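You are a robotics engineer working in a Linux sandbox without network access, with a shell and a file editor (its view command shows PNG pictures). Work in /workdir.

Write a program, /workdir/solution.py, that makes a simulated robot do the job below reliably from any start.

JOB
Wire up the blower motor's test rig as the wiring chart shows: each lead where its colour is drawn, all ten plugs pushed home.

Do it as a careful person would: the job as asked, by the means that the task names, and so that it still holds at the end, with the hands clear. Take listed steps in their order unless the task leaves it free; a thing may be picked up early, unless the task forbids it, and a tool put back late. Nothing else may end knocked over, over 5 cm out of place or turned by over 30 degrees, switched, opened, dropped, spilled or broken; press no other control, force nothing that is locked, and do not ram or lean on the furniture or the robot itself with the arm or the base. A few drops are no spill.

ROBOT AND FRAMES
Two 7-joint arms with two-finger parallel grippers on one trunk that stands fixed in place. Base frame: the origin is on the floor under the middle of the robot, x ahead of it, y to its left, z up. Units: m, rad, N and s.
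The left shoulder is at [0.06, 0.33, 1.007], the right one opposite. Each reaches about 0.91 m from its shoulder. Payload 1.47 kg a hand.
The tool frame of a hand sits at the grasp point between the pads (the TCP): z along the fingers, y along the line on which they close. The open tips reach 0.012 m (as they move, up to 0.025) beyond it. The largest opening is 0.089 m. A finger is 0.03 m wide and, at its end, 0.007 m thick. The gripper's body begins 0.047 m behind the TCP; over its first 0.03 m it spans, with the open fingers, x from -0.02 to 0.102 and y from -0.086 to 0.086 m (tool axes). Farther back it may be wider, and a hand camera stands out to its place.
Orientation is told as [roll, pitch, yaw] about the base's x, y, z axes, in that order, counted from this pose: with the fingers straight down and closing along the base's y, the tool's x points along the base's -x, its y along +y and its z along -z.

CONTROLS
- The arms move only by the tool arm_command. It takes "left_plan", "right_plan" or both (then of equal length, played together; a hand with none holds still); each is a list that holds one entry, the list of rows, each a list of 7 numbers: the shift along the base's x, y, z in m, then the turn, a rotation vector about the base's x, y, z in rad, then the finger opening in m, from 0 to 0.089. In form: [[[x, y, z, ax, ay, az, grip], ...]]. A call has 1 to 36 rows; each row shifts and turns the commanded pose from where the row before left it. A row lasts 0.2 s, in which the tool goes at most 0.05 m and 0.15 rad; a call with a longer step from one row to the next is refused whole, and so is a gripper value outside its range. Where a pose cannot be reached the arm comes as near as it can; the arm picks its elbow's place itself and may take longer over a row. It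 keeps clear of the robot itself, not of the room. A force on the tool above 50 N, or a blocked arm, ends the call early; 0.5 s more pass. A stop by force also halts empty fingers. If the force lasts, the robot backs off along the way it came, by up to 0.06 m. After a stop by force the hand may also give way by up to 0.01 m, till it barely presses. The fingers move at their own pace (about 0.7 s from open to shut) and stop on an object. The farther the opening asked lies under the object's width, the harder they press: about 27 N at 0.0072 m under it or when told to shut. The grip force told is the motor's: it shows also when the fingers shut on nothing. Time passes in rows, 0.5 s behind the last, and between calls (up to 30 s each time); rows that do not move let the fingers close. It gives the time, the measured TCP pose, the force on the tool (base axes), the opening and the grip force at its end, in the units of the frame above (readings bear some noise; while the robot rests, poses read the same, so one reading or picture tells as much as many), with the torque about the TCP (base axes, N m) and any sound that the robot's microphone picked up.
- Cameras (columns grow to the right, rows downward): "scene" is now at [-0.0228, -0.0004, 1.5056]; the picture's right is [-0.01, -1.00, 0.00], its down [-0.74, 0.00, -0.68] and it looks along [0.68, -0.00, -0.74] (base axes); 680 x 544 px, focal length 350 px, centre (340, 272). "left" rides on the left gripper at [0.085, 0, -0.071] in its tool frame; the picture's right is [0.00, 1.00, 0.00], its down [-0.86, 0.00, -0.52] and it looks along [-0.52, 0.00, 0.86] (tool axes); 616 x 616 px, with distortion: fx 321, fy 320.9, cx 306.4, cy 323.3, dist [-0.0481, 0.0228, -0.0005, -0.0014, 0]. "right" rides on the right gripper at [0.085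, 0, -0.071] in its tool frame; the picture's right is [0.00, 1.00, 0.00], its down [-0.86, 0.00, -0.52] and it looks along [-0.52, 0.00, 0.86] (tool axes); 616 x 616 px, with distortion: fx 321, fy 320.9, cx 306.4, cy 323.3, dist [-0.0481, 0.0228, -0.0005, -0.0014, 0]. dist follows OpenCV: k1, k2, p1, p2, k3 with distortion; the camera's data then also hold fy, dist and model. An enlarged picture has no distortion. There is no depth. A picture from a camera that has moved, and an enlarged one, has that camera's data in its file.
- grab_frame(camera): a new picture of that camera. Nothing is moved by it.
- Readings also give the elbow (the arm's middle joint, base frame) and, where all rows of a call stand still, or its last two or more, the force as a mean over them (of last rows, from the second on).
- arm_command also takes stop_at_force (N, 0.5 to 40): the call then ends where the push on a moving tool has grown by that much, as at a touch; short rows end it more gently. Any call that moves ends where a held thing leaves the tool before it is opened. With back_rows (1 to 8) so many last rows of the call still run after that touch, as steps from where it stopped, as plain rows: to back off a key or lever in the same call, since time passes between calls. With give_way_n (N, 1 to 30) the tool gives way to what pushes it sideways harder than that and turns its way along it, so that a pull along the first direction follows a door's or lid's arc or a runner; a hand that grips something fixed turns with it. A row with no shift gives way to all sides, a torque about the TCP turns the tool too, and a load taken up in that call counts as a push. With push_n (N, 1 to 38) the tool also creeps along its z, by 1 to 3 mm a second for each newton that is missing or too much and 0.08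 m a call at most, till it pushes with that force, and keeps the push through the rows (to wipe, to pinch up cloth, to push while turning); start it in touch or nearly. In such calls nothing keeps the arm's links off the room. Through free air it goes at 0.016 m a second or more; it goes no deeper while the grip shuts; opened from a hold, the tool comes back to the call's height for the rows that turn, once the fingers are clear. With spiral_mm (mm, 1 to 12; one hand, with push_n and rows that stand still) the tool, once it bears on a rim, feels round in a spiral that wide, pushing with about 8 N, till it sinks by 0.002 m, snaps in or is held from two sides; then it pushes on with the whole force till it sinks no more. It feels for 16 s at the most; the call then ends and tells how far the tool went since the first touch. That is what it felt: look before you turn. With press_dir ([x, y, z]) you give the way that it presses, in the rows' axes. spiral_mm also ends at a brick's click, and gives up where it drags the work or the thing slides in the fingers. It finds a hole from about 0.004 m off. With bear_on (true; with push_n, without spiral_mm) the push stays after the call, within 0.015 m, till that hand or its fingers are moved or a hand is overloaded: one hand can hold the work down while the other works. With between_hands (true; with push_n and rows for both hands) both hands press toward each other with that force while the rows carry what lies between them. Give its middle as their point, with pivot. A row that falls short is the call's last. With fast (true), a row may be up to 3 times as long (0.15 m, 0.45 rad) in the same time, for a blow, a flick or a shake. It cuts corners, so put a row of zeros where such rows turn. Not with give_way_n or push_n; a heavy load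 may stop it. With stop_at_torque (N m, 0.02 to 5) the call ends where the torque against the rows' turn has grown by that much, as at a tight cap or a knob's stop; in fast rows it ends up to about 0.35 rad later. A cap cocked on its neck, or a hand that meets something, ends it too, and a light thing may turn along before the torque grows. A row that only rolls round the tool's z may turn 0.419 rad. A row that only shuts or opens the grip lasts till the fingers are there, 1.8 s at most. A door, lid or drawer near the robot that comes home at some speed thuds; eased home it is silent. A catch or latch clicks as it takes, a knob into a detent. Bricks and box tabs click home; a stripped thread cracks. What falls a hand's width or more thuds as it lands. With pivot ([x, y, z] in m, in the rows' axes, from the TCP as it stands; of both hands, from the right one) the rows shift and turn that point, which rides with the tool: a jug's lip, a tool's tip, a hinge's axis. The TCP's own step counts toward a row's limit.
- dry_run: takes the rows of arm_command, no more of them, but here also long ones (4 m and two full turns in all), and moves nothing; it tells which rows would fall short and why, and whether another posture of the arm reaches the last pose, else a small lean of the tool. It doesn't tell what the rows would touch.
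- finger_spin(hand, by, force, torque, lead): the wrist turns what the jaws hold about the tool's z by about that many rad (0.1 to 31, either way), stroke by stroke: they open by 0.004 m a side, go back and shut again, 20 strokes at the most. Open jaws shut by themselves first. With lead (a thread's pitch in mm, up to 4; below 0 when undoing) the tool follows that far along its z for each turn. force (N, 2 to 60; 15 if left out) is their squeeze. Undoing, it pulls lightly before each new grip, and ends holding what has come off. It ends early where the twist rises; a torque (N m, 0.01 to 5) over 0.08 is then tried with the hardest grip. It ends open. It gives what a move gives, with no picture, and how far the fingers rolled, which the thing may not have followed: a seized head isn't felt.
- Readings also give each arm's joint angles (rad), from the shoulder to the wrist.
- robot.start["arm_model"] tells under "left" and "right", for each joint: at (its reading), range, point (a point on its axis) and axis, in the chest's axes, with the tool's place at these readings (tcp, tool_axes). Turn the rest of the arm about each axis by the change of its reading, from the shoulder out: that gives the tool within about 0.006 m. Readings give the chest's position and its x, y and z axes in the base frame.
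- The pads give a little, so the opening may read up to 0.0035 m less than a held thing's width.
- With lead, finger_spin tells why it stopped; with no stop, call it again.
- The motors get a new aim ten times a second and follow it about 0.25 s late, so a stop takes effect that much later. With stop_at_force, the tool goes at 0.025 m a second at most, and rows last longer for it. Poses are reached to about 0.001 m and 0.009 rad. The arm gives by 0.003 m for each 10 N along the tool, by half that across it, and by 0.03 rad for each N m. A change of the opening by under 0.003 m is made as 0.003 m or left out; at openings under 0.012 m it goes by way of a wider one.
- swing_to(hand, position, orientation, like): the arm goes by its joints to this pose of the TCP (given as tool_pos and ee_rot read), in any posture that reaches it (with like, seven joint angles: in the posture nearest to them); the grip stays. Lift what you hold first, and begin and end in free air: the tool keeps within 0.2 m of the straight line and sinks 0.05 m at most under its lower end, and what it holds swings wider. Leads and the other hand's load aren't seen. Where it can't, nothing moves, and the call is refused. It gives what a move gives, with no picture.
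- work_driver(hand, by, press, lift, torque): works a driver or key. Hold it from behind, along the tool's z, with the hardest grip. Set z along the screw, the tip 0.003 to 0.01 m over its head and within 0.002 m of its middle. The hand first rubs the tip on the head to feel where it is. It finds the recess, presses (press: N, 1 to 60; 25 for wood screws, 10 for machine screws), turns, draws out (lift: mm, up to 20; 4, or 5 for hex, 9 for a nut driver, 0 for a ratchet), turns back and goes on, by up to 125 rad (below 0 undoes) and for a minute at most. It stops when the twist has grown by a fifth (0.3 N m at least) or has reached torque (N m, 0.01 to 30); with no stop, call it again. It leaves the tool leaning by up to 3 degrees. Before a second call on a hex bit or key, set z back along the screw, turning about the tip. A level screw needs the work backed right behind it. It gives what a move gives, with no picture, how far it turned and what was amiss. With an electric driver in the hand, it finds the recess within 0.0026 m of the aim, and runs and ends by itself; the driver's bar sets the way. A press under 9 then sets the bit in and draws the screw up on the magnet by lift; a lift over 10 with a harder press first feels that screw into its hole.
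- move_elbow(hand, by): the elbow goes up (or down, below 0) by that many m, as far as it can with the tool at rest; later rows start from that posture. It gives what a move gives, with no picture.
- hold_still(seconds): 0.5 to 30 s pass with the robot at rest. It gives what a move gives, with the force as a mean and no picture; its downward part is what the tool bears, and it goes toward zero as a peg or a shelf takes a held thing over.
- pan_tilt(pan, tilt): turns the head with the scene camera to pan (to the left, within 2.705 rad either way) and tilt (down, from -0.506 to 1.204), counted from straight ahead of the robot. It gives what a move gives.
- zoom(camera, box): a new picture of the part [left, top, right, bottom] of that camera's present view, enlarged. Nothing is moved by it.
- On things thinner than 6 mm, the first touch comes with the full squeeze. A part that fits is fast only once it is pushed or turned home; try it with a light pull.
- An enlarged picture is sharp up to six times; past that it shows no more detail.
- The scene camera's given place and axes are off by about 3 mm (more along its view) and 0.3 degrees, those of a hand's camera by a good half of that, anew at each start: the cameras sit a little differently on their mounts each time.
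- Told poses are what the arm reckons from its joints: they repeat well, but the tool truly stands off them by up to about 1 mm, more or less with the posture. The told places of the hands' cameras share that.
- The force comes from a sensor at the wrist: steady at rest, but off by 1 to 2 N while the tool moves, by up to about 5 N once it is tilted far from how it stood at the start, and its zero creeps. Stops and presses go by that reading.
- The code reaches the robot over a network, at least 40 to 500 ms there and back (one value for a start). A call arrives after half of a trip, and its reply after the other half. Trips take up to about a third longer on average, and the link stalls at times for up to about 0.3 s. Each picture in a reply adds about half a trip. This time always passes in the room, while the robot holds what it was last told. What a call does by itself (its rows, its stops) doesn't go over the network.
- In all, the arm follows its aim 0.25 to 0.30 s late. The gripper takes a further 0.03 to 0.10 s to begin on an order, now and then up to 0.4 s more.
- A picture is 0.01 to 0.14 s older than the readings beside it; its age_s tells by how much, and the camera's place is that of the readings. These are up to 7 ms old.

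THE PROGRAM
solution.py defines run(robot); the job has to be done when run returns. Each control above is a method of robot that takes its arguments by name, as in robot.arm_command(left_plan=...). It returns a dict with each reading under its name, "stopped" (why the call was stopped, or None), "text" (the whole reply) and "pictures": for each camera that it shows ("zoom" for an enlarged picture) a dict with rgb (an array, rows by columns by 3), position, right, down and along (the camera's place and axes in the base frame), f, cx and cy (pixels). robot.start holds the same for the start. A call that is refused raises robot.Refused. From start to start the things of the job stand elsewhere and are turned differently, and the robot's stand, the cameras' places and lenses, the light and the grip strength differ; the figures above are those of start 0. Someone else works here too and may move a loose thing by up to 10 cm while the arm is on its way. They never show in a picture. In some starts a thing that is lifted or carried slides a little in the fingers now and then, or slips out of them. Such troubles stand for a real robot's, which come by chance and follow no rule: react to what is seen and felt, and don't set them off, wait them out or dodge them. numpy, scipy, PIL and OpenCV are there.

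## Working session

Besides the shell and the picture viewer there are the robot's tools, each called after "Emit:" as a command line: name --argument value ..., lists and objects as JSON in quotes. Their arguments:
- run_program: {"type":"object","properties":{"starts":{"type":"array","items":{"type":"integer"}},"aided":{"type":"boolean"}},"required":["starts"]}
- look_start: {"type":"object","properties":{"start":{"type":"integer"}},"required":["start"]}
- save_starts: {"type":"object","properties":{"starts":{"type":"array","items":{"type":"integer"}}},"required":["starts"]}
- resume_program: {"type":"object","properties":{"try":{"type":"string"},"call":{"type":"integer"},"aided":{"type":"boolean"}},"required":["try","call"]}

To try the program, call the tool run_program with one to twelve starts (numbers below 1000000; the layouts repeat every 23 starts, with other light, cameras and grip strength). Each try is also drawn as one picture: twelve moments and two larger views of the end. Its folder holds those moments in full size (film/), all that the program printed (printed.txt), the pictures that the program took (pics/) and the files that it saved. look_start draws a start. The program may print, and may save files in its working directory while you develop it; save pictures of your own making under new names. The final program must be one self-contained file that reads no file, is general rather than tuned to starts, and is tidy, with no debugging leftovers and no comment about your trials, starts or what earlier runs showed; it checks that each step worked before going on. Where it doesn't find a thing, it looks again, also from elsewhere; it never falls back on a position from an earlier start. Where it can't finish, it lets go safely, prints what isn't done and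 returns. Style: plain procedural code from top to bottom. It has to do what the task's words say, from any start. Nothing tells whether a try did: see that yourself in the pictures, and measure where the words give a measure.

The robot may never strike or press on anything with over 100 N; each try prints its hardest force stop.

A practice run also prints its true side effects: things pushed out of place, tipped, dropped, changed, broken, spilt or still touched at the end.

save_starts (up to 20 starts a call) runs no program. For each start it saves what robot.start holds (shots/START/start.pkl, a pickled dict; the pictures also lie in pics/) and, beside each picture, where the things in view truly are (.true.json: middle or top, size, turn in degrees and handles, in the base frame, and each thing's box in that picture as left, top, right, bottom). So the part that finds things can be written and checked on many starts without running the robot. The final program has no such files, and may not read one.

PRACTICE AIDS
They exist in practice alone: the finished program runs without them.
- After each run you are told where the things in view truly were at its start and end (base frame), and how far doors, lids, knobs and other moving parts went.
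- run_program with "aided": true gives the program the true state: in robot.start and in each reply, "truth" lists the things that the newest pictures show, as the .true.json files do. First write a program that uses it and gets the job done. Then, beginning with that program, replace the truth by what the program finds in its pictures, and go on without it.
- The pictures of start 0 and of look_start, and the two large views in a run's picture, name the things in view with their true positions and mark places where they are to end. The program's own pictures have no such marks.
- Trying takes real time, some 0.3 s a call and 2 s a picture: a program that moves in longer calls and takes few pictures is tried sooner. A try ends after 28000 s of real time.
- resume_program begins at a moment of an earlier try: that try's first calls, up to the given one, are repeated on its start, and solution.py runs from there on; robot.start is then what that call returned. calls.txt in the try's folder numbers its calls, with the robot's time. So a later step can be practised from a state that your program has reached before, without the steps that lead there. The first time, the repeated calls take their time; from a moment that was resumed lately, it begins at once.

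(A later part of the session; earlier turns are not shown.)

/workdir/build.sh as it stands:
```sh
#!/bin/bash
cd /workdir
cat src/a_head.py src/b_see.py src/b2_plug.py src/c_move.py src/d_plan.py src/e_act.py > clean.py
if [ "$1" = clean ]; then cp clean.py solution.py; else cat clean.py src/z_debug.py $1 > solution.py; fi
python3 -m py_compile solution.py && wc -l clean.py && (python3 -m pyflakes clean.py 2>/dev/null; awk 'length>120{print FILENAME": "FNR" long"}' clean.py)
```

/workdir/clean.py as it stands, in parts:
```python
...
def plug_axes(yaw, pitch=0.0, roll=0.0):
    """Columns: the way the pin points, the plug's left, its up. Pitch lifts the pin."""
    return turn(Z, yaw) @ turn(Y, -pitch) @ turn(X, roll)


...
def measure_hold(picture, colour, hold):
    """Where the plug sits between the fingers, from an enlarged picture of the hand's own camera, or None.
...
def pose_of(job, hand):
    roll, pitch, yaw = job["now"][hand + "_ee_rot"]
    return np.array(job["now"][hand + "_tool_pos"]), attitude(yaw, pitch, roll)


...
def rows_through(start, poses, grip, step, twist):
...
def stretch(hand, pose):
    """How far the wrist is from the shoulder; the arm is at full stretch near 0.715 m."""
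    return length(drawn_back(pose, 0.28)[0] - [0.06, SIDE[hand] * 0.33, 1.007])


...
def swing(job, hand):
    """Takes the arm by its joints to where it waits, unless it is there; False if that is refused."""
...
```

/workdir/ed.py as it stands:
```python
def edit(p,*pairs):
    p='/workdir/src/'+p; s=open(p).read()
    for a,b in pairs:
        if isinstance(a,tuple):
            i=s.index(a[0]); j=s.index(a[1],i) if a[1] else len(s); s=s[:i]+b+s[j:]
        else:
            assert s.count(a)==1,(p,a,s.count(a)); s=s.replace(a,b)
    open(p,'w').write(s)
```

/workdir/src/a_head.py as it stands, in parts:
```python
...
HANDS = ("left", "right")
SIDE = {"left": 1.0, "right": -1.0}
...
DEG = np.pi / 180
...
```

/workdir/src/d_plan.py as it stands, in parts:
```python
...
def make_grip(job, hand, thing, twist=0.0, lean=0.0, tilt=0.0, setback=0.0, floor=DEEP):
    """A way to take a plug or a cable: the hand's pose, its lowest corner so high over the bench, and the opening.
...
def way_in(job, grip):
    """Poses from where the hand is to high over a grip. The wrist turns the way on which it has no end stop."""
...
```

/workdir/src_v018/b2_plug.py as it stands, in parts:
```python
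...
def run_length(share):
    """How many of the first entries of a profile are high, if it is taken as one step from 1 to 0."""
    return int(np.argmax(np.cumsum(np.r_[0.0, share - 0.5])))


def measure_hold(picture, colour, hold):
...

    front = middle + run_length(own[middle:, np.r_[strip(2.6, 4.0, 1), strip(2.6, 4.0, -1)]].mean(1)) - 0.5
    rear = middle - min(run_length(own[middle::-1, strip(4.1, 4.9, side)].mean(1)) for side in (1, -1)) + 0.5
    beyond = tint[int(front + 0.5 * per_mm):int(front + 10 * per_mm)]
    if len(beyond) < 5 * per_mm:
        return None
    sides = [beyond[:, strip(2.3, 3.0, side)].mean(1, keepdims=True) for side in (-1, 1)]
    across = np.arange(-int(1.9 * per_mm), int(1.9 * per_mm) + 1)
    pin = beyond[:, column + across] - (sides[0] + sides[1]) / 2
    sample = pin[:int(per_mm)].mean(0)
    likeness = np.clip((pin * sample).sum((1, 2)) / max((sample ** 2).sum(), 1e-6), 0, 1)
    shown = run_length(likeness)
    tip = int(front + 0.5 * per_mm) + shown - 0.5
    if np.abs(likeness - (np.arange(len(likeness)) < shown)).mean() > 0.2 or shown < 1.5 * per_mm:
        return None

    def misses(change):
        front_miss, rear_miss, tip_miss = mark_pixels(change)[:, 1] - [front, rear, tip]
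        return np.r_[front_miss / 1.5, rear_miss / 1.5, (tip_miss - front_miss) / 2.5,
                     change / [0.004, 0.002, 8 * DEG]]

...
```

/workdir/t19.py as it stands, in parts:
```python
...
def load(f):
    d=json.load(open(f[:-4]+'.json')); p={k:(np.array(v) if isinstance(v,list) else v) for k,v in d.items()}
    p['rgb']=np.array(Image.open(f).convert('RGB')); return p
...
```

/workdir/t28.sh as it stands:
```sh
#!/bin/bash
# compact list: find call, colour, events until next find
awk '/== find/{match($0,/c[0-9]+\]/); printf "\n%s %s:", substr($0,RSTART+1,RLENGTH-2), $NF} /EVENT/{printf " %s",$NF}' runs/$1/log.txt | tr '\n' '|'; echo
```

Emit:
run_program --starts '[4,12,13,14,16,18,19,20]' --aided true

```text
start 4: the program ran to its end; ended at 1882 s after 1707 calls; force stops 0; side effects: none; picture: runs/019_start4/film.png
truly, at the start (base frame, m): green test lead middle [0.622, 0.035, 0.723]; green plug middle [0.636, 0.218, 0.726], turned -4.0 degrees; green plug middle [0.607, -0.148, 0.726], turned 175.0 degrees; red test lead middle [0.64, -0.22, 0.724]; red plug middle [0.663, -0.039, 0.726], turned -10.0 degrees; red plug middle [0.61, -0.401, 0.726], turned 169.0 degrees; blue test lead middle [0.616, 0.207, 0.723]; blue plug middle [0.666, 0.383, 0.726], turned -16.0 degrees; blue plug middle [0.565, 0.031, 0.726], turned 164.0 degrees; black test lead middle [0.64, -0.344, 0.723]; black plug middle [0.667, -0.164, 0.726], turned -18.0 degrees; black plug middle [0.629, -0.526, 0.726], turned 175.0 degrees; yellow test lead middle [0.68, 0.255, 0.723]; yellow plug middle [0.719, 0.435, 0.726], turned -10.0 degrees; yellow plug middle [0.659, 0.073, 0.726], turned -180.0 degrees
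truly, at the end (base frame, m): green test lead middle [0.598, -0.225, 0.751]; green plug middle [0.683, -0.117, 0.765], turned -90.0 degrees; green plug middle [0.682, -0.333, 0.765], turned -90.0 degrees; red test lead middle [0.63, -0.503, 0.723]; red plug middle [0.68, -0.376, 0.726], turned 4.0 degrees; red plug middle [0.603, -0.444, 0.728], turned -41.0 degrees; blue test lead middle [0.587, -0.313, 0.746]; blue plug middle [0.683, -0.387, 0.765], turned -90.0 degrees; blue plug middle [0.683, -0.252, 0.765], turned -90.0 degrees; black test lead middle [0.598, -0.09, 0.752]; black plug middle [0.684, 0.018, 0.765], turned -90.0 degrees; black plug middle [0.683, -0.198, 0.765], turned -90.0 degrees; yellow test lead middle [0.6, 0.05, 0.75]; yellow plug middle [0.683, 0.153, 0.765], turned -90.0 degrees; yellow plug middle [0.683, -0.063, 0.765], turned -90.0 degrees
Not done: red plug in socket 1, red plug in socket 3
blu7R blu9R gre8R gre5R yel1L yel4L look bla6R bla3L look shift shift shift shift notake shiftFAIL cable4 shift shift shift shift shift shift check8 shift shift shift shift shift shift shift shift shift shift shift shift shift shift check8 shift shift notake shiftFAIL cable4 shift shift shift shift shift shift shift shift notake shiftFAIL cable4 check8 2814s

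start 12: the program ran to its end; ended at 942 s after 518 calls; force stops 0; side effects: none; picture: runs/019_start12/film.png
truly, at the start (base frame, m): green test lead middle [0.634, 0.032, 0.724]; green plug middle [0.639, 0.215, 0.726], turned 1.0 degrees; green plug middle [0.626, -0.151, 0.726], turned 178.0 degrees; red test lead middle [0.525, -0.289, 0.723]; red plug middle [0.51, -0.107, 0.726], turned 5.0 degrees; red plug middle [0.542, -0.472, 0.726], turned -175.0 degrees; blue test lead middle [0.566, 0.133, 0.723]; blue plug middle [0.574, 0.316, 0.726], turned -2.0 degrees; blue plug middle [0.559, -0.051, 0.726], turned 178.0 degrees; black test lead middle [0.584, -0.338, 0.723]; black plug middle [0.584, -0.155, 0.726], turned 0.0 degrees; black plug middle [0.584, -0.522, 0.726], turned 180.0 degrees; yellow test lead middle [0.619, 0.118, 0.724]; yellow plug middle [0.619, 0.299, 0.726], turned -5.0 degrees; yellow plug middle [0.616, -0.062, 0.726], turned 174.0 degrees
truly, at the end (base frame, m): green test lead middle [0.605, -0.212, 0.752]; green plug middle [0.683, -0.333, 0.765], turned -142.0 degrees; green plug middle [0.683, -0.117, 0.765], turned -90.0 degrees; red test lead middle [0.587, 0.144, 0.745]; red plug middle [0.683, 0.207, 0.765], turned -90.0 degrees; red plug middle [0.683, 0.072, 0.765], turned -90.0 degrees; blue test lead middle [0.623, -0.354, 0.753]; blue plug middle [0.682, -0.252, 0.765], turned -90.0 degrees; blue plug middle [0.683, -0.387, 0.765], turned -90.0 degrees; black test lead middle [0.603, -0.094, 0.747]; black plug middle [0.683, -0.198, 0.765], turned -90.0 degrees; black plug middle [0.683, 0.018, 0.765], turned -90.0 degrees; yellow test lead middle [0.599, 0.045, 0.751];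 yellow plug middle [0.682, 0.153, 0.765], turned -90.0 degrees; yellow plug middle [0.683, -0.063, 0.765], turned -90.0 degrees
All ten plugs are home.
bla3R bla6R red2R red0L look blu7L blu9R yel4R yel1L look look cable4 gre5R gre8R check10 1571s

start 13: the program ran to its end; ended at 958 s after 479 calls; force stops 0; side effects: none; picture: runs/019_start13/film.png
truly, at the start (base frame, m): green test lead middle [0.633, 0.156, 0.723]; green plug middle [0.651, 0.339, 0.726], turned -6.0 degrees; green plug middle [0.614, -0.026, 0.726], turned 174.0 degrees; red test lead middle [0.566, -0.142, 0.723]; red plug middle [0.52, 0.036, 0.726], turned 15.0 degrees; red plug middle [0.614, -0.319, 0.726], turned -163.0 degrees; blue test lead middle [0.577, 0.213, 0.723]; blue plug middle [0.584, 0.396, 0.726], turned -2.0 degrees; blue plug middle [0.57, 0.029, 0.726], turned 178.0 degrees; black test lead middle [0.602, -0.289, 0.723]; black plug middle [0.645, -0.11, 0.726], turned -13.0 degrees; black plug middle [0.559, -0.467, 0.726], turned 167.0 degrees; yellow test lead middle [0.67, 0.249, 0.723]; yellow plug middle [0.693, 0.431, 0.726], turned -7.0 degrees; yellow plug middle [0.647, 0.067, 0.726], turned 173.0 degrees
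truly, at the end (base frame, m): green test lead middle [0.599, -0.125, 0.752]; green plug middle [0.683, -0.017, 0.765], turned -90.0 degrees; green plug middle [0.683, -0.233, 0.765], turned -90.0 degrees; red test lead middle [0.586, 0.244, 0.749]; red plug middle [0.683, 0.172, 0.765], turned -90.0 degrees; red plug middle [0.683, 0.307, 0.765], turned -90.0 degrees; blue test lead middle [0.586, -0.214, 0.748]; blue plug middle [0.683, -0.287, 0.765], turned -53.0 degrees; black test lead middle [0.599, 0.01, 0.753]; black plug middle [0.684, 0.118, 0.765], turned -90.0 degrees; yellow test lead middle [0.601, 0.15, 0.751]; yellow plug middle [0.683, 0.253, 0.765], turned -90.0 degrees; yellow plug middle [0.683, 0.037, 0.765], turned -90.0 degrees
All ten plugs are home.
blu7L blu9R gre8R gre5L shift yel1L yel4L red2L red0L bla6R bla3L check10 1489s

start 14: the program ran to its end; ended at 880 s after 461 calls; force stops 0; side effects: none; picture: runs/019_start14/film.png
truly, at the start (base frame, m): green test lead middle [0.569, 0.15, 0.723]; green plug middle [0.52, 0.327, 0.726], turned 15.0 degrees; green plug middle [0.618, -0.026, 0.726], turned -165.0 degrees; red test lead middle [0.611, -0.278, 0.723]; red plug middle [0.61, -0.095, 0.726], turned 0.0 degrees; red plug middle [0.613, -0.462, 0.726], turned -180.0 degrees; blue test lead middle [0.657, 0.258, 0.723]; blue plug middle [0.655, 0.442, 0.726], turned 1.0 degrees; blue plug middle [0.659, 0.075, 0.726], turned -179.0 degrees; black test lead middle [0.538, -0.168, 0.723]; black plug middle [0.531, 0.016, 0.726], turned 2.0 degrees; black plug middle [0.544, -0.351, 0.726], turned -178.0 degrees; yellow test lead middle [0.628, 0.307, 0.723]; yellow plug middle [0.627,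 0.491, 0.726], turned 0.0 degrees; yellow plug middle [0.629, 0.124, 0.726], turned -180.0 degrees
truly, at the end (base frame, m): green test lead middle [0.599, -0.125, 0.75]; green plug middle [0.683, -0.017, 0.765], turned -90.0 degrees; red test lead middle [0.586, 0.245, 0.749]; red plug middle [0.683, 0.307, 0.765], turned -90.0 degrees; red plug middle [0.683, 0.172, 0.765], turned -90.0 degrees; blue test lead middle [0.585, -0.214, 0.75]; blue plug middle [0.683, -0.287, 0.765], turned -18.0 degrees; black test lead middle [0.599, 0.01, 0.75]; black plug middle [0.683, 0.118, 0.765], turned -90.0 degrees; yellow test lead middle [0.599, 0.146, 0.751]; yellow plug middle [0.683, 0.037, 0.765], turned -90.0 degrees
All ten plugs are home.
gre8R gre5L bla6R bla3L yel4L yel1L red2R red0L blu7L blu9R check10 1382s

start 16: the program ran to its end; ended at 916 s after 456 calls; force stops 0; side effects: none; picture: runs/019_start16/film.png
truly, at the start (base frame, m): green test lead middle [0.535, 0.217, 0.723]; green plug middle [0.533, 0.4, 0.726], turned 1.0 degrees; green plug middle [0.538, 0.033, 0.726], turned -179.0 degrees; red test lead middle [0.596, -0.21, 0.723]; red plug middle [0.657, -0.037, 0.726], turned -18.0 degrees; red plug middle [0.536, -0.383, 0.726], turned 161.0 degrees; blue test lead middle [0.572, 0.22, 0.723]; blue plug middle [0.577, 0.404, 0.726], turned -1.0 degrees; blue plug middle [0.568, 0.037, 0.726], turned 179.0 degrees; black test lead middle [0.647, -0.236, 0.724]; black plug middle [0.6, -0.058, 0.726], turned 18.0 degrees; black plug middle [0.683, -0.415, 0.726], turned -169.0 degrees; yellow test lead middle [0.659, 0.294, 0.723]; yellow plug middle [0.711, 0.47, 0.726], turned -16.0 degrees; yellow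 plug middle [0.607, 0.118, 0.726], turned 164.0 degrees
truly, at the end (base frame, m): green test lead middle [0.601, -0.121, 0.75]; green plug middle [0.683, -0.017, 0.765], turned -90.0 degrees; green plug middle [0.683, -0.233, 0.765], turned -90.0 degrees; red test lead middle [0.587, 0.24, 0.745]; red plug middle [0.683, 0.307, 0.765], turned -81.0 degrees; red plug middle [0.683, 0.172, 0.765], turned -90.0 degrees; blue test lead middle [0.587, -0.214, 0.747]; blue plug middle [0.683, -0.287, 0.765], turned -90.0 degrees; blue plug middle [0.683, -0.152, 0.765], turned -90.0 degrees; black test lead middle [0.599, 0.01, 0.753]; black plug middle [0.683, 0.118, 0.765], turned -90.0 degrees; black plug middle [0.683, -0.098, 0.765], turned -90.0 degrees; yellow test lead middle [0.598, 0.152, 0.756]; yellow plug middle [0.683, 0.253, 0.765], turned -90.0 degrees; yellow plug middle [0.683, 0.037, 0.765], turned -93.0 degrees
All ten plugs are home.
gre5L gre8R blu7R blu9R bla6R bla3L red2R red0L yel1L yel4L check10 1479s

start 18: the program ran to its end; ended at 1028 s after 522 calls; force stops 0; side effects: none; picture: runs/019_start18/film.png
truly, at the start (base frame, m): green test lead middle [0.522, 0.24, 0.723]; green plug middle [0.523, 0.423, 0.726], turned 0.0 degrees; green plug middle [0.522, 0.056, 0.726], turned 180.0 degrees; red test lead middle [0.625, -0.294, 0.723]; red plug middle [0.614, -0.115, 0.726], turned -5.0 degrees; red plug middle [0.624, -0.471, 0.726], turned 165.0 degrees; blue test lead middle [0.677, 0.292, 0.723]; blue plug middle [0.704, 0.474, 0.726], turned -8.0 degrees; blue plug middle [0.65, 0.11, 0.726], turned 172.0 degrees; black test lead middle [0.637, -0.221, 0.724]; black plug middle [0.628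, -0.039, 0.726], turned 10.0 degrees; black plug middle [0.597, -0.396, 0.726], turned 158.0 degrees; yellow test lead middle [0.598, 0.239, 0.723]; yellow plug middle [0.607, 0.422, 0.726], turned -3.0 degrees; yellow plug middle [0.589, 0.055, 0.726], turned 177.0 degrees
truly, at the end (base frame, m): green test lead middle [0.6, -0.121, 0.75]; green plug middle [0.683, -0.017, 0.765], turned -90.0 degrees; green plug middle [0.683, -0.233, 0.765], turned -90.0 degrees; red test lead middle [0.586, 0.24, 0.749]; red plug middle [0.683, 0.307, 0.765], turned 74.0 degrees; red plug middle [0.683, 0.172, 0.765], turned -90.0 degrees; blue test lead middle [0.585, -0.214, 0.75]; blue plug middle [0.683, -0.152, 0.765], turned -90.0 degrees; blue plug middle [0.683, -0.287, 0.765], turned 134.0 degrees; black test lead middle [0.598, 0.01, 0.753]; black plug middle [0.683, 0.118, 0.765], turned -90.0 degrees; black plug middle [0.683, -0.098, 0.765], turned -90.0 degrees; yellow test lead middle [0.6, 0.149, 0.75]; yellow plug middle [0.683, 0.037, 0.765], turned -90.0 degrees; yellow plug middle [0.683, 0.253, 0.765], turned -90.0 degrees
All ten plugs are home.
yel1LFAIL yel1L yel4L gre5L gre8R bla6R missed bla3L red2R red0L blu7L blu9R check10 1676s

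start 19: the program ran to its end; ended at 1214 s after 566 calls; force stops 0; side effects: none; picture: runs/019_start19/film.png
truly, at the start (base frame, m): green test lead middle [0.594, 0.396, 0.724]; green plug middle [0.507, 0.556, 0.726], turned 28.0 degrees; green plug middle [0.657, 0.227, 0.726], turned -170.0 degrees; red test lead middle [0.665, -0.176, 0.723]; red plug middle [0.643, 0.006, 0.726], turned 7.0 degrees; red plug middle [0.688, -0.358, 0.726], turned -173.0 degrees; blue test lead middle [0.668, 0.277, 0.723]; blue plug middle [0.68, 0.46, 0.726], turned -4.0 degrees; blue plug middle [0.656, 0.094, 0.726], turned 176.0 degrees; black test lead middle [0.552, -0.101, 0.723]; black plug middle [0.512, 0.079, 0.726], turned 13.0 degrees; black plug middle [0.592, -0.28, 0.726], turned -167.0 degrees; yellow test lead middle [0.595, 0.331, 0.723]; yellow plug middle [0.585, 0.512, 0.726], turned -1.0 degrees; yellow plug middle [0.624, 0.149, 0.726], turned -172.0 degrees
truly, at the end (base frame, m): green test lead middle [0.6, -0.07, 0.751]; green plug middle [0.683, 0.033, 0.765], turned -90.0 degrees; green plug middle [0.683, -0.183, 0.765], turned -90.0 degrees; red test lead middle [0.628, 0.324, 0.757]; red plug middle [0.683, 0.357, 0.765], turned -90.0 degrees; red plug middle [0.683, 0.222, 0.765], turned -90.0 degrees; blue test lead middle [0.586, -0.164, 0.748]; blue plug middle [0.683, -0.102, 0.765], turned -90.0 degrees; blue plug middle [0.683, -0.237, 0.765], turned -90.0 degrees; black test lead middle [0.6, 0.059, 0.749]; black plug middle [0.684, 0.168, 0.765], turned -90.0 degrees; black plug middle [0.683, -0.048, 0.765], turned -90.0 degrees; yellow test lead middle [0.598, 0.196, 0.75]; yellow plug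 middle [0.683, 0.087, 0.765], turned -90.0 degrees; yellow plug middle [0.683, 0.303, 0.765], turned -90.0 degrees
All ten plugs are home.
bla6R missed bla3LFAIL missed bla3L gre5L missed gre8R yel4L yel1L shift blu7L blu9R shift red2R red0L check10 1780s

start 20: the program ran to its end; ended at 995 s after 517 calls; force stops 0; side effects: none; picture: runs/019_start20/film.png
truly, at the start (base frame, m): green test lead middle [0.53, 0.232, 0.723]; green plug middle [0.527, 0.415, 0.726], turned 1.0 degrees; green plug middle [0.533, 0.048, 0.726], turned -179.0 degrees; red test lead middle [0.659, -0.223, 0.723]; red plug middle [0.619, -0.044, 0.726], turned 13.0 degrees; red plug middle [0.699, -0.402, 0.726], turned -167.0 degrees; blue test lead middle [0.579, 0.245, 0.723]; blue plug middle [0.578, 0.428, 0.726], turned 0.0 degrees; blue plug middle [0.58, 0.061, 0.726], turned -180.0 degrees; black test lead middle [0.631, -0.289, 0.723]; black plug middle [0.605, -0.107, 0.726], turned 8.0 degrees; black plug middle [0.657, -0.471, 0.726], turned -172.0 degrees; yellow test lead middle [0.669, 0.262, 0.723]; yellow plug middle [0.704, 0.443, 0.726], turned -11.0 degrees; yellow plug middle [0.634, 0.082, 0.726], turned 169.0 degrees
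truly, at the end (base frame, m): green test lead middle [0.601, -0.121, 0.75]; green plug middle [0.683, -0.233, 0.765], turned -90.0 degrees; green plug middle [0.683, -0.017, 0.765], turned -90.0 degrees; red test lead middle [0.586, 0.245, 0.75]; red plug middle [0.683, 0.307, 0.765], turned -90.0 degrees; red plug middle [0.683, 0.172, 0.765], turned -90.0 degrees; blue test lead middle [0.586, -0.214, 0.749]; blue plug middle [0.683, -0.152, 0.765], turned -90.0 degrees; blue plug middle [0.683, -0.287, 0.765], turned -98.0 degrees; black test lead middle [0.599, 0.01, 0.751]; black plug middle [0.683, 0.118, 0.765], turned -90.0 degrees; black plug middle [0.683, -0.098, 0.765], turned -90.0 degrees; yellow test lead middle [0.598, 0.145, 0.752]; yellow plug middle [0.683, 0.037, 0.765], turned -90.0 degrees; yellow plug middle [0.683, 0.253, 0.765], turned -90.0 degrees
All ten plugs are home.
look gre5R gre8R blu7L blu9R bla6R bla3L missed yel4L yel1L look shift red2R red0L check10 1566s
```

```bash
cd /workdir; cp -r src src_v019; ./t28.sh 019_start4 | cut -c1-600; awk '/EVENT yel4L/{f=1} f' runs/019_start4/log.txt | grep  "approach\|EVENT\|shift to\|refined" | cut -c1-190 | head -44
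```

```text
|35 x: blu7R|76 x: blu9R|113 x: gre8R|155 x: gre5R|192 x: yel1L|233 x: yel4L|270 x: look|280 x: bla6R|322 x: bla3L|360 x: look|370 x: shift|390 x: shift|414 x: shift|442 x: shift|471 x: notake shiftFAIL|502 x: cable4|530 x: shift|563 x: shift|596 x: shift|629 x: shift|662 x: shift|695 x: shift check8|750 x: shift|783 x: shift|816 x: shift|849 x: shift|882 x: shift|915 x: shift|948 x: shift|981 x: shift|1014 x: shift|1047 x: shift|1080 x: shift|1113 x: shift|1146 x: shift|1179 x: shift check8|1235 x: shift|1268 x: shift|1301 x: notake shiftFAIL|1332 x: cable4|1362 x: shift|1395 x: shift|1428 x:
[ 499.9 c267] EVENT yel4L
[ 505.0 c271] approach right red [ 608.8 -388.4  726.2] yaw -97 pitch 0 ERR [-2.8  4.3  0.2] 4 0  behind 0 rank (2, 1) 40 (2, array([614.1, 302.8]), 0)
[ 512.3 c277] refined red [ 613.4 -392.3  726.2] yaw -101 pitch 0 seen 0.88 bare 0.04 ERR [1.8 0.4 0.2] -0 0
[ 512.3 c277] EVENT look
[ 516.4 c281] approach right black [ 625.8 -512.6  726.2] yaw -92 pitch 0 ERR [-3.9  4.9  0.2] 3 0  behind 0 rank (2, 1) 117 (6, array([603.9, -12.2]), 4)
[ 524.4 c287] refined black [ 631.7 -517.2  726.2] yaw -95 pitch 0 seen 0.98 bare 0.00 ERR [1.9 0.3 0.2] -0 0
[ 619.5 c318] EVENT bla6R
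[ 623.9 c323] approach left black [513.2 -26.5 726.2] yaw 54 pitch 0 ERR [-2.7  1.3  0.2] 1 0  behind 0 rank (1, 0) 11 (3, False, 0)
[ 632.5 c329] refined black [514.5 -29.7 726.3] yaw 55 pitch 0 seen 1.00 bare 0.00 ERR [-1.4 -1.9  0.3] 2 0
[ 671.5 c356] EVENT bla3L
[ 677.3 c361] approach right red [ 620.6 -378.4  726.2] yaw 112 pitch 0 ERR [-2.9  4.4  0.2] -2 0  behind 0 rank (2, 0) 1098 None
[ 683.1 c367] refined red [ 625.5 -382.5  726.2] yaw 114 pitch 0 seen 0.80 bare 0.05 ERR [2.1 0.2 0.2] 0 0
[ 683.1 c367] EVENT look
[ 686.3 c371] approach right red [ 502.2 -582.3  726.2] yaw 172 pitch 0 ERR [-2.2  3.5  0.2] 4 0  behind 0 rank (2, 0) 1143 None
[ 691.8 c377] refined red [ 504.9 -584.8  726.2] yaw 169 pitch 0 seen 0.99 bare 0.00 ERR [0.6 1.  0.2] 1 0
[ 691.8 c379] shift to [ 571.1 -556.8  747.2] dry 0
[ 709.5 c387] EVENT shift
[ 713.3 c395] approach right red [ 563.7 -553.3  726.2] yaw 88 pitch 0 ERR [-2.8  0.2 -1.8] 1 0  behind 0 rank (2, 0) 1017 None
[ 719.9 c401] refined red [ 567.6 -554.9  726.2] yaw 86 pitch 0 seen 0.99 bare 0.00 ERR [ 1.  -1.4 -1.8] -1 0
[ 719.9 c403] shift to [ 586.1 -541.9  747.2] dry 0
[ 735.8 c411] EVENT shift
[ 739.6 c423] approach right red [ 572.2 -536.9  726.2] yaw 75 pitch 0 ERR [-3.4  0.3 -1.8] 1 0  behind 0 rank (2, 0) 1004 None
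[ 748.4 c429] refined red [ 576.3 -538.   726.2] yaw 74 pitch 0 seen 0.99 bare 0.00 ERR [ 0.6 -0.8 -1.8] -0 0
[ 748.4 c431] shift to [ 601.1 -540.   747.2] dry 0
[ 763.4 c439] EVENT shift
[ 767.3 c451] approach right red [ 583.9 -537.5  726.2] yaw 76 pitch 0 ERR [-2.9 -0.3 -1.8] 1 0  behind 0 rank (2, 0) 1005 None
[ 774.8 c457] refined red [ 588.2 -538.3  726.6] yaw 75 pitch 5 seen 1.00 bare 0.00 ERR [ 1.4 -1.1 -1.4] 0 5
[ 774.8 c459] shift to [ 584.7 -511.4  748.4] dry 0
[ 790.2 c467] EVENT shift
[ 795.2 c483] approach right red [ 577.2 -504.5  726.2] yaw 51 pitch 0 ERR [-3.4 -0.  -1.8] 1 0  behind 0 rank (2, 0) 981 None
[ 803.6 c489] refined red [ 581.5 -506.6  726.2] yaw 51 pitch 0 seen 1.00 bare 0.00 ERR [ 0.9 -2.  -1.8] 1 0
[ 803.6 c493] shift to [ 601.1 -523.5  747.2] dry 0
[ 812.7 c499] EVENT notake
[ 812.7 c499] EVENT shiftFAIL
[ 816.2 c511] approach right red [ 578.2 -504.9  726.2] yaw 54 pitch 0 ERR [-3.7 -0.1 -1.8] 1 0  behind 60 rank (2, 0) 1042 None
[ 823.8 c519] shift to [ 558.4 -516.   746.9] dry 0
[ 839.0 c527] EVENT cable4
[ 842.2 c542] approach right red [ 577.6 -476.2  726.2] yaw 52 pitch 0 ERR [-4.2  0.5 -1.8] 0 0  behind 0 rank (2, 0) 984 None
[ 850.4 c548] refined red [ 581.9 -478.   726.2] yaw 52 pitch 0 seen 0.99 bare 0.01 ERR [ 0.1 -1.3 -1.8] -0 0
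[ 850.4 c552] shift to [ 601.1 -494.9  747.2] dry 0
[ 865.8 c560] EVENT shift
[ 869.7 c575] approach right red [ 598.3 -491.2  726.2] yaw 42 pitch 0 ERR [-4.3  0.4 -1.8] 1 0  behind 0 rank (2, 0) 975 None
[ 878.3 c581] refined red [ 602.3 -494.   726.2] yaw 41 pitch 0 seen 1.00 bare 0.00 ERR [-0.3 -2.4 -1.8] 0 0
[ 878.3 c585] shift to [ 586.2 -465.9  747.2] dry 0
```

```bash
cd /workdir; python3 t27.py 019_start4:270,360,390,414,471,563,629,750; awk '/c563\]/{f=1} /c596\]/{f=0} f' runs/019_start4/log.txt | cut -c1-200 | head -24;  grep -h "dry_run" runs/019_start4/calls.txt | wc -l
```

```text
[ 869.7 c563] == find x
[ 869.7 c563] seating_grip left red 2 None dry 0
[ 869.7 c571] seating_grip right red 2 None dry 8
[ 869.7 c571] seating_grip left red 2 None dry 0
[ 869.7 c571] seating_grip right red 2 None dry 0
[ 869.7 c575] shifting_grip 0 right [ 596.1 -493.2  746.2] rpy [   0.     0.  -137.7] op 20 fl 1 off [ 3. 20.] roll 0 dry 3
[ 869.7 c575] approach right red [ 598.3 -491.2  726.2] yaw 42 pitch 0 ERR [-4.3  0.4 -1.8] 1 0  behind 0 rank (2, 0) 975 None
[ 878.3 c581] refined red [ 602.3 -494.   726.2] yaw 41 pitch 0 seen 1.00 bare 0.00 ERR [-0.3 -2.4 -1.8] 0 0
[ 878.3 c584] shifting_grip 0 right [ 600.  -496.   746.2] rpy [   0.     0.  -138.7] op 20 fl 1 off [ 3. 20.] roll 0 dry 2
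[ 878.3 c585] shift to [ 586.2 -465.9  747.2] dry 0
[ 886.1 c589] take True gap 0.0119
[ 894.0 c593] EVENT shift
615
```

View /workdir/v/a.png

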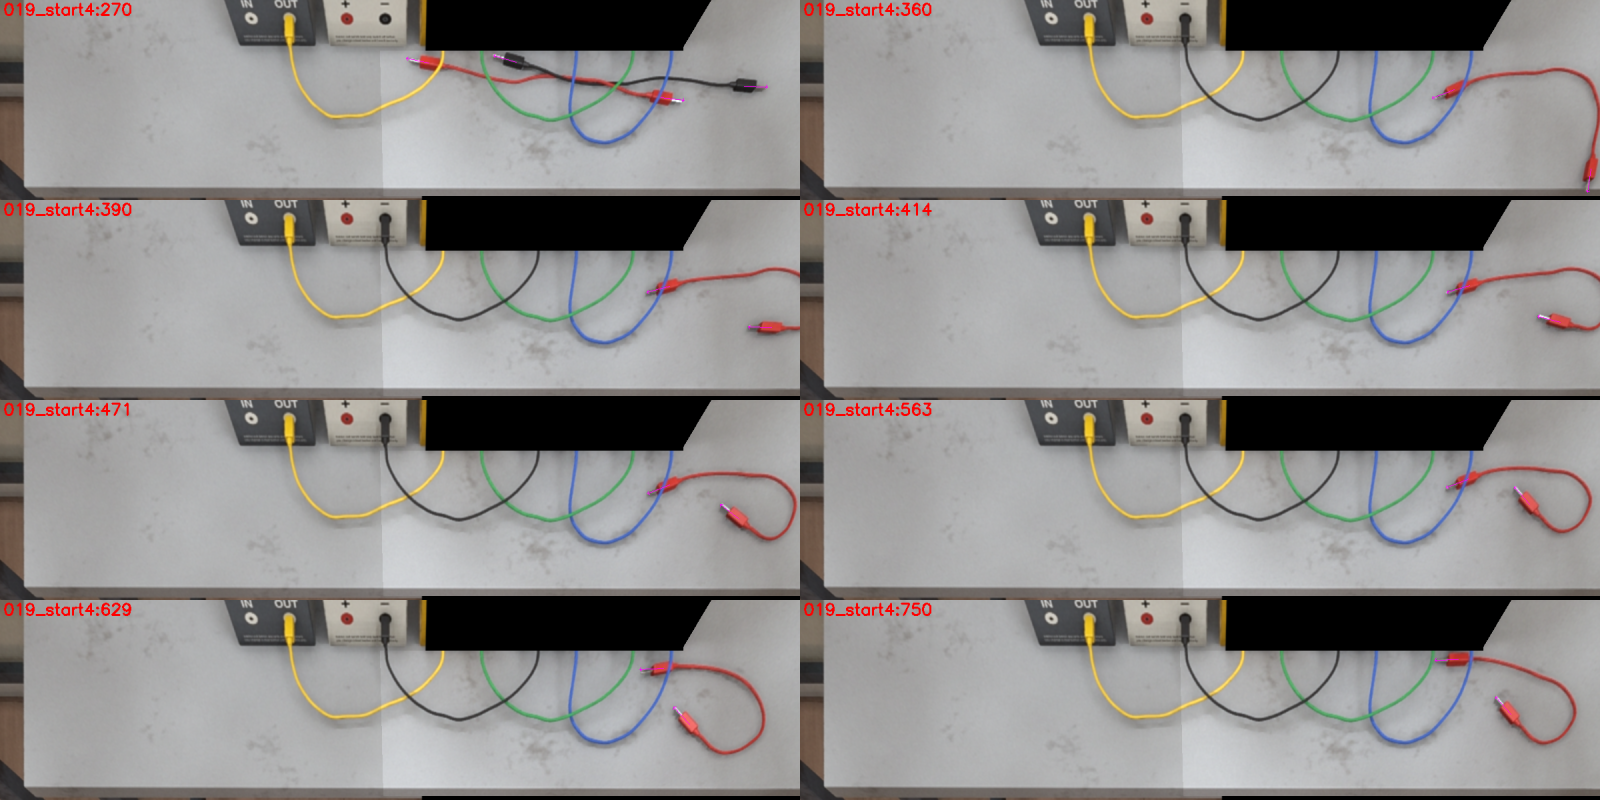

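```bash
cd /workdir; cat > src/x_dry.py <<'E'


def run(robot):
    job = {"robot": robot, "now": dict(robot.start), "sounds": "", "rig": {}, "seated": set()}
    for hand in HANDS: swing(job, hand)
    f = open('log.txt', 'w', buffering=1)
    for hand in HANDS:
        job['rig'][hand] = {'bench': 0.72}
        for x in (0.52, 0.62):
            for y in (-0.1, 0.05, 0.2, 0.33, 0.45, 0.58):
                def ok(yaw):
                    g = make_grip(job, hand, {'place': np.array([x, SIDE[hand] * y, 0.726]), 'yaw': SIDE[hand] * yaw * DEG, 'pitch': 0.0}, 0, 0, 10 * DEG, 0.007)
                    rows = rows_through(pose_of(job, hand), [*way_in(job, g), g['pose']], 0.02, 4.0, 4.0)
                    t = robot.dry_run(**{hand + "_plan": [rows]})
                    return 'would fall short' not in t, t, stretch(hand, g['pose'])
                R = [ok(a) for a in range(-100, 181, 10)]
                print(hand, x, y, ''.join('#' if r[0] else '.' if r[2] < 0.715 else 's' for r in R), file=f)
                if y == 0.45 and x == 0.62: print(R[5][1][:600], file=f)
E
./build.sh src/x_dry.py
```

```text
1264 clean.py
```

Emit:
resume_program --try "015_start5" --call 33

```text
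start 5: the program crashed; ended at 76 s after 319 calls; force stops 0; side effects: none; picture: runs/020_start5/film.png
truly, at the start (base frame, m): green test lead middle [0.631, 0.136, 0.723]; green plug middle [0.63, 0.32, 0.726], turned 0.0 degrees; green plug middle [0.633, -0.047, 0.726], turned -180.0 degrees; red test lead middle [0.608, -0.296, 0.723]; red plug middle [0.646, -0.116, 0.726], turned -10.0 degrees; red plug middle [0.576, -0.477, 0.726], turned 176.0 degrees; blue test lead middle [0.599, 0.31, 0.723]; blue plug middle [0.606, 0.493, 0.726], turned -2.0 degrees; blue plug middle [0.595, 0.127, 0.726], turned 178.0 degrees; black test lead middle [0.594, -0.303, 0.724]; black plug middle [0.551, -0.128, 0.726], turned 3.0 degrees; black plug middle [0.656, -0.475, 0.726], turned -163.0 degrees; yellow test lead middle [0.583, 0.21, 0.724]; yellow plug middle [0.625, 0.387, 0.726], turned -14.0 degrees; yellow plug middle [0.541, 0.031, 0.726], turned 166.0 degrees
truly, at the end (base frame, m): green test lead middle [0.631, 0.136, 0.723]; green plug middle [0.63, 0.32, 0.726], turned 0.0 degrees; green plug middle [0.633, -0.047, 0.726], turned -180.0 degrees; red test lead middle [0.608, -0.296, 0.723]; red plug middle [0.646, -0.116, 0.726], turned -10.0 degrees; red plug middle [0.576, -0.477, 0.726], turned 176.0 degrees; blue test lead middle [0.599, 0.31, 0.723]; blue plug middle [0.606, 0.493, 0.726], turned -2.0 degrees; blue plug middle [0.595, 0.127, 0.726], turned 178.0 degrees; black test lead middle [0.594, -0.303, 0.724]; black plug middle [0.551, -0.128, 0.726], turned 3.0 degrees; black plug middle [0.656, -0.475, 0.726], turned -163.0 degrees; yellow test lead middle [0.583, 0.21, 0.724]; yellow plug middle [0.625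, 0.387, 0.726], turned -14.0 degrees; yellow plug middle [0.541, 0.031, 0.726], turned 166.0 degrees
Traceback (most recent call last):
  File "solution.py", line 1385, in run
    if y == 0.45 and x == 0.62: print(R[5][1][:600], file=f)
                                      ~~~~~~~^^^^^^
KeyError: slice(None, 600, None)
```

```bash
cd /workdir; cat runs/020*/log.txt; ./build.sh
```

```text
left 0.52 -0.1 #############################
left 0.52 0.05 #############################
left 0.52 0.2 #############################
left 0.52 0.33 #############################
left 0.52 0.45 #############################
left 0.52 0.58 #############################
left 0.62 -0.1 #############################
left 0.62 0.05 #############################
left 0.62 0.2 #############################
left 0.62 0.33 #############################
left 0.62 0.45 #############################
1264 clean.py
```

```bash
cd /workdir; sed -i "s/return 'would fall short' not in t, t, /return 'would fall short' not in t['text'], t['text'], /" src/x_dry.py; ./build.sh src/x_dry.py
```

```text
1264 clean.py
```

Emit:
resume_program --try "015_start5" --call 33

```text
start 5: the program ran to its end; ended at 106 s after 696 calls; force stops 0; side effects: none; picture: runs/021_start5/film.png
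truly, at the start (base frame, m): green test lead middle [0.631, 0.136, 0.723]; green plug middle [0.63, 0.32, 0.726], turned 0.0 degrees; green plug middle [0.633, -0.047, 0.726], turned -180.0 degrees; red test lead middle [0.608, -0.296, 0.723]; red plug middle [0.646, -0.116, 0.726], turned -10.0 degrees; red plug middle [0.576, -0.477, 0.726], turned 176.0 degrees; blue test lead middle [0.599, 0.31, 0.723]; blue plug middle [0.606, 0.493, 0.726], turned -2.0 degrees; blue plug middle [0.595, 0.127, 0.726], turned 178.0 degrees; black test lead middle [0.594, -0.303, 0.724]; black plug middle [0.551, -0.128, 0.726], turned 3.0 degrees; black plug middle [0.656, -0.475, 0.726], turned -163.0 degrees; yellow test lead middle [0.583, 0.21, 0.724]; yellow plug middle [0.625, 0.387, 0.726], turned -14.0 degrees; yellow plug middle [0.541, 0.031, 0.726], turned 166.0 degrees
truly, at the end (base frame, m): green test lead middle [0.631, 0.136, 0.723]; green plug middle [0.63, 0.32, 0.726], turned 0.0 degrees; green plug middle [0.633, -0.047, 0.726], turned -180.0 degrees; red test lead middle [0.608, -0.296, 0.723]; red plug middle [0.646, -0.116, 0.726], turned -10.0 degrees; red plug middle [0.576, -0.477, 0.726], turned 176.0 degrees; blue test lead middle [0.599, 0.31, 0.723]; blue plug middle [0.606, 0.493, 0.726], turned -2.0 degrees; blue plug middle [0.595, 0.127, 0.726], turned 178.0 degrees; black test lead middle [0.594, -0.303, 0.724]; black plug middle [0.551, -0.128, 0.726], turned 3.0 degrees; black plug middle [0.656, -0.475, 0.726], turned -163.0 degrees; yellow test lead middle [0.583, 0.21, 0.724]; yellow plug middle [0.625, 0.387, 0.726], turned -14.0 degrees; yellow plug middle [0.541, 0.031, 0.726], turned 166.0 degrees
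```

```bash
cd /workdir; cat runs/021*/log.txt; ./build.sh
```

```text
left 0.52 -0.1 ...#########################.
left 0.52 0.05 ....########################.
left 0.52 0.2 .....#######################.
left 0.52 0.33 ......######################.
left 0.52 0.45 ........####################.
left 0.52 0.58 .........###################.
left 0.62 -0.1 ....#############ssssssssssss
left 0.62 0.05 .....#######################.
left 0.62 0.2 ......######################.
left 0.62 0.33 .......#####################.
left 0.62 0.45 ........####################.
left hand would fall short: row 1, 2 (row 1: joint 7 at its end (1 is at the shoulder); short by 0.107 m and 0.506 rad; another posture of the arm reaches the last pose)
left 0.62 0.58 ..........##################.
right 0.52 -0.1 ...##########################
right 0.52 0.05 ...##########################
right 0.52 0.2 .....########################
right 0.52 0.33 ......#######################
right 0.52 0.45 ........#####################
right 0.52 0.58 .........####################
right 0.62 -0.1 ....#############ssssssssssss
right 0.62 0.05 .....########################
right 0.62 0.2 ......#######################
right 0.62 0.33 .......######################
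right 0.62 0.45 ........#####################
right hand would fall short: row 1, 2 (row 1: joint 7 at its end (1 is at the shoulder); short by 0.106 m and 0.489 rad; another posture of the arm reaches the last pose)
right 0.62 0.58 ..........###################
1264 clean.py
```

```bash
cd /workdir; for s in 12 20 19 18 13; do ./t28.sh 019_start$s; done; for s in 18 19 20; do echo == $s; grep -v "      f \|socket \|swing\|seating_grip\|find" runs/019_start$s/log.txt | grep -B7 "EVENT.*FAIL\|EVENT missed" | grep -v "feed missed\|approach" | cut -c1-175; done
```

```text
|35 x: bla3R|78 x: bla6R|116 x: red2R|161 x: red0L|198 x: look|208 x: blu7L|251 x: blu9R|288 x: yel4R|339 x: yel1L|378 x: look|388 x: look|399 x: cable4|419 x: gre5R|461 x: gre8R check10
|35 x: look|49 x: gre5R|90 x: gre8R|128 x: blu7L|172 x: blu9R|210 x: bla6R|253 x: bla3L|291 x: missed yel4L|346 x: yel1L|384 x: look|394 x: shift|414 x: red2R|459 x: red0L check10
|35 x: bla6R|80 x: missed bla3LFAIL|115 x: missed bla3L|169 x: gre5L|213 x: missed gre8R|263 x: yel4L|305 x: yel1L|342 x: shift|362 x: blu7L|407 x: blu9R|445 x: shift|465 x: red2R|509 x: red0L check10
|35 x: yel1LFAIL|69 x: yel1L|112 x: yel4L|151 x: gre5L|192 x: gre8R|230 x: bla6R|275 x: missed bla3L|331 x: red2R|379 x: red0L|418 x: blu7L|465 x: blu9R check10
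|35 x: blu7L|79 x: blu9R|118 x: gre8R|160 x: gre5L|198 x: shift|218 x: yel1L|260 x: yel4L|298 x: red2L|339 x: red0L|376 x: bla6R|420 x: bla3L check10
== 18
[  53.7 c33] rig scene [688.6   8.6 720.4] yaw -0.01 bias [-2.4  6.1  0.4]
[  61.5 c42] refined yellow [608.2 411.  726.1] yaw 88 pitch 0 seen 1.00 bare 0.00 ERR [ 1.6 -2.5  0.1] 1 0
[  69.1 c47] take True gap 0.0121
[  70.6 c49] hold [-7.3  0.  23.7] pitch 0.0 -> [-7.5 -1.4 23.8] pitch -0.5  true off [-9.2  0.7 24.4] pitch 0
[ 132.1 c57] hold [-7.3  0.  23.7] pitch -9.2 -> [-2.4 -2.  18.4] pitch -12.3  true off [-8.7  0.2 23.9] pitch -6
[ 140.3 c61] hold [-7.3  0.  23.7] pitch -7.1 -> None  true off [-8.4  0.3 24. ] pitch -4
[ 151.2 c66] EVENT yel1LFAIL
--
[ 570.7 c272] EVENT bla6R
[ 582.1 c282] refined black [518.7  64.5 726.1] yaw 53 pitch 0 seen 1.00 bare 0.00 ERR [ 0.1 -3.9  0.1] 2 0
[ 590.5 c287] take True gap 0.0121
[ 592.0 c289] hold [-6.5 -0.  23.3] pitch -0.0 -> [-8.7 -1.6 25.3] pitch 0.6  true off [-9.   0.2 23.7] pitch 0
[ 599.0 c293] hold [-6.5 -0.  23.3] pitch -10.3 -> [-3.7 -2.1 19.6] pitch -14.7  true off [-9.6  0.1 23.7] pitch -9
[ 616.1 c304] EVENT missed
== 19
[ 186.1 c77] EVENT bla6R
[ 201.6 c87] refined black [545.8 145.5 726.4] yaw 50 pitch 0 seen 1.00 bare 0.00 ERR [ 0.5 -1.2  0.4] 2 0
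[ 211.1 c92] take True gap 0.012
[ 212.8 c94] hold [-6.7 -0.  23.2] pitch 0.2 -> [-11.1  -1.2  24.9] pitch 0.2  true off [-8.7 -0.3 23.6] pitch -1
[ 219.5 c98] hold [-6.7 -0.  23.2] pitch -10.1 -> [-3.9 -1.1 17.6] pitch -16.4  true off [-8.2  0.5 23.5] pitch -11
[ 233.9 c105] EVENT missed
[ 235.3 c106]    move short left at [649.3 168.  782.6] aim [644.2 167.9 782.8] [-0.737, 1.311, 1.388, 1.805, -1.609, 1.197, -2.051]
[ 237.9 c108]    ! arm_command row 1 (left hand): the force on the tool changed by  None (array([648.8, 168.3, 782.4]), [3.0, -0.8, 0.6], 0.012)
[ 239.2 c109]    ! arm_command row 1 (left hand): the force on the tool changed by  None (array([648.8, 168.2, 782.5]), [1.9, -0.6, 0.2], 0.012)
[ 239.2 c109]    move short left at [648.8 168.2 782.5] aim [590.9 168.4 782.4] [-0.744, 1.302, 1.379, 1.817, -1.614, 1.176, -2.039]
[ 240.5 c110]    ! arm_command row 1 (left hand): the force on the tool changed by  None (array([648.7, 168.2, 782.5]), [0.7, 0.2, 0.5], 0.012)
[ 240.5 c110]    move short left at [648.7 168.2 782.5] aim [648.8 168.2 751.4] [-0.744, 1.299, 1.377, 1.817, -1.611, 1.171, -2.039]
[ 243.9 c112] EVENT bla3LFAIL
[ 260.1 c122] refined black [658.8 163.3 726.4] yaw 14 pitch 0 seen 0.98 bare 0.02 ERR [ 2.1 -1.2 -4.6] 4 7
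[ 269.3 c127] take True gap 0.012
[ 271.0 c129] hold [-11.2   0.   26.7] pitch -0.4 -> [-13.5  -1.2  23.6] pitch -6.4  true off [-10.5   0.4  22.2] pitch -7
[ 279.9 c133] hold [-11.2   0.   26.7] pitch -3.9 -> [-14.3  -0.6  23.7] pitch -9.9  true off [-10.8   0.3  22. ] pitch -11
[ 297.1 c142] EVENT missed
--
[ 468.0 c209] EVENT gre5L
[ 483.9 c220] refined green [ 548.2 -163.3  726.3] yaw -49 pitch 0 seen 1.00 bare 0.00 ERR [ 1.9 -0.7  0.3] -1 0
[ 493.3 c225] take True gap 0.012
[ 495.1 c227] hold [-6.7 -0.  24.2] pitch 0.1 -> [-8.3  1.5 25.2] pitch 0.5  true off [-5.   0.3 24.6] pitch 0
[ 501.9 c231] hold [-6.7 -0.  24.2] pitch -10.6 -> [-5.1  1.5 20.3] pitch -14.4  true off [-6.5  0.4 23.9] pitch -10
[ 516.2 c238] EVENT missed
== 20
[ 570.3 c288] EVENT bla3L
[ 581.1 c298] refined yellow [700.5 433.3 726.1] yaw 80 pitch 0 seen 1.00 bare 0.00 ERR [-1.9 -1.4  0.1] 1 0
[ 589.4 c303] take True gap 0.0121
[ 591.1 c305] hold [-6.5  0.  26.3] pitch 0.1 -> [-8.   1.4 26. ] pitch 0.4  true off [-8.9 -0.2 27. ] pitch 0
[ 643.4 c313] hold [-6.5  0.  26.3] pitch -10.5 -> [-7.5  1.7 24.8] pitch -10.8  true off [-8.9 -0.6 26.6] pitch -10
[ 656.0 c320] EVENT missed
```

```bash
cd /workdir; cat > t33.py <<'E'
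# all hold pictures of runs: error of the present measure_hold against truth
import sys,glob,pickle,os
from clean import *
np.set_printoptions(precision=1,suppress=True,linewidth=200)
bad=[];none=[];E=[]
for r in [r for a in sys.argv[1:] for r in sorted(glob.glob('runs/'+a))]:
    rows=[]
    for f in sorted(glob.glob(r+'/hold_*')):
        d=pickle.load(open(f,'rb')); t=d['true']; p,R=d['picture']['tool']; name=f"{r[5:]}:{int(f[-8:-4])}"
        if t is None: continue
        m=measure_hold(d['picture'],d['colour'],d['hold'])
        if m is None: none.append(name); continue
        tip=lambda h:h['offset']+h['turn'][0]*0.032
        A=plug_axes(t[1],t[2]); tt=R.T@(t[0]+A[:,0]*0.032-p); fr=m['turn']
        if abs(A[:,0]@R[:,1])>0.3: continue
        pit=np.arcsin(np.clip((fr@(R.T@A[:,0]))[2],-1,1))/DEG
        rows.append((name,np.r_[fr@(tip(m)-tt)*1e3,pit],np.r_[fr@(tip(d['hold'])-tt)*1e3],d['colour']))
    if not rows: continue
    med=np.median([e for _,e,_,_ in rows],0)
    for n,e,e0,c in rows:
        E.append(e-med)
        if abs(e-med)[2]>1.8 or abs(e-med)[3]>4 or abs(e-med)[0]>3.5: bad.append(n); '-q' in os.environ.get('Q','') or print(n,c,e-med)
print(len(E),'ok of which bad',len(bad),'none',len(none)); print('rms',np.sqrt(np.mean(np.square(E),0)),'median abs',np.median(np.abs(E),0))
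open('bad.txt','w').write(' '.join(bad)); open('none.txt','w').write(' '.join(none))
E
python3 t33.py '019_*'; python3 t14.py $(cut -d' ' -f1-16 bad.txt)
```

```text
019_start12:353 yellow [ 4.   0.9 -0.6 -0.1]
019_start14:175 black [-4.1  0.8 -0.   2.9]
019_start16:173 blue [-6.  -1.6  0.3  3.7]
019_start18:57 yellow [-6.3 -0.2  1.   6.5]
019_start18:293 black [-5.6 -0.2 -0.1  5.8]
019_start19:98 black [-7.5 -0.6  1.1  5.7]
019_start19:231 green [-3.9  2.   0.3  4.7]
143 ok of which bad 7 none 10
rms [1.6 1.3 0.6 1.2] median abs [0.7 0.6 0.3 0.4]
```

View /workdir/v/a.png

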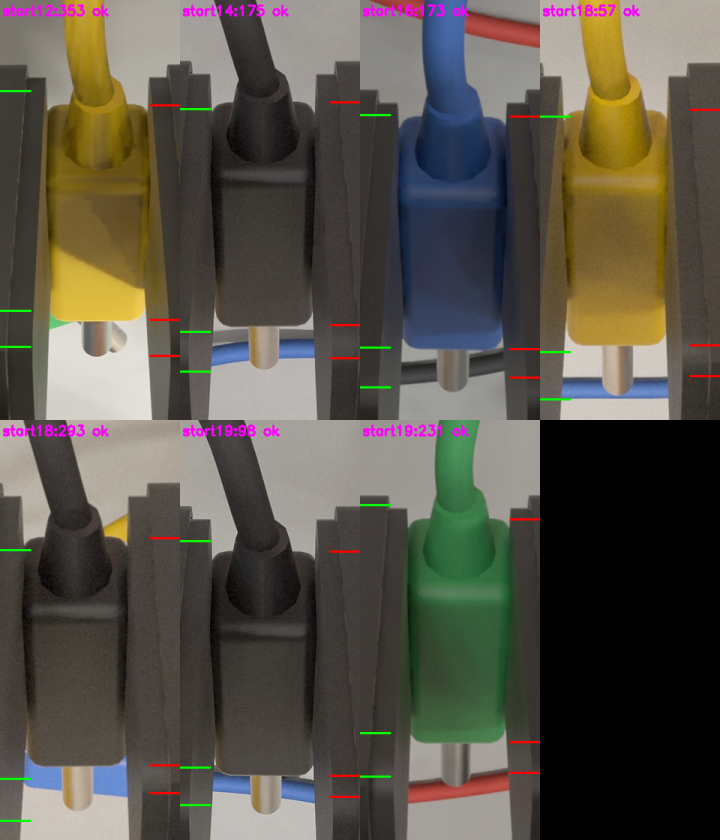

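```bash
cd /workdir; python3 t33.py '018_*' '015_*' | tail -2; python3 - <<'E'
from ed import edit
edit('b2_plug.py',(('    pin = beyond[:, column + across] -','    shown = run_length(likeness)'),'''    pin = beyond[:, column + across]
    unlike_pin, unlike_ground = (((pin - other) ** 2).sum((1, 2))
                                 for other in (pin[:int(per_mm)].mean(0), (sides[0] + sides[1]) / 2))
    likeness = unlike_ground / np.maximum(unlike_ground + unlike_pin, 1e-6)
'''))
E
./build.sh; python3 t33.py '018_*' '015_*' | tail -2;  python3 t33.py '019_*'; python3 t14.py $(cut -d' ' -f1-16 none.txt) $(cut -d' ' -f1-6 bad.txt)
```

```text
188 ok of which bad 19 none 25
rms [5.1 1.4 0.8 1.3] median abs [1.  0.9 0.4 0.5]
1265 clean.py
190 ok of which bad 13 none 23
rms [5.  1.4 0.6 0.9] median abs [0.9 0.9 0.3 0.4]
019_start12:353 yellow [ 3.5  0.9 -0.5  0.1]
019_start19:231 green [-3.8  2.   0.4  4.4]
150 ok of which bad 2 none 2
rms [1.1 1.3 0.6 0.7] median abs [0.7 0.6 0.3 0.4]
```

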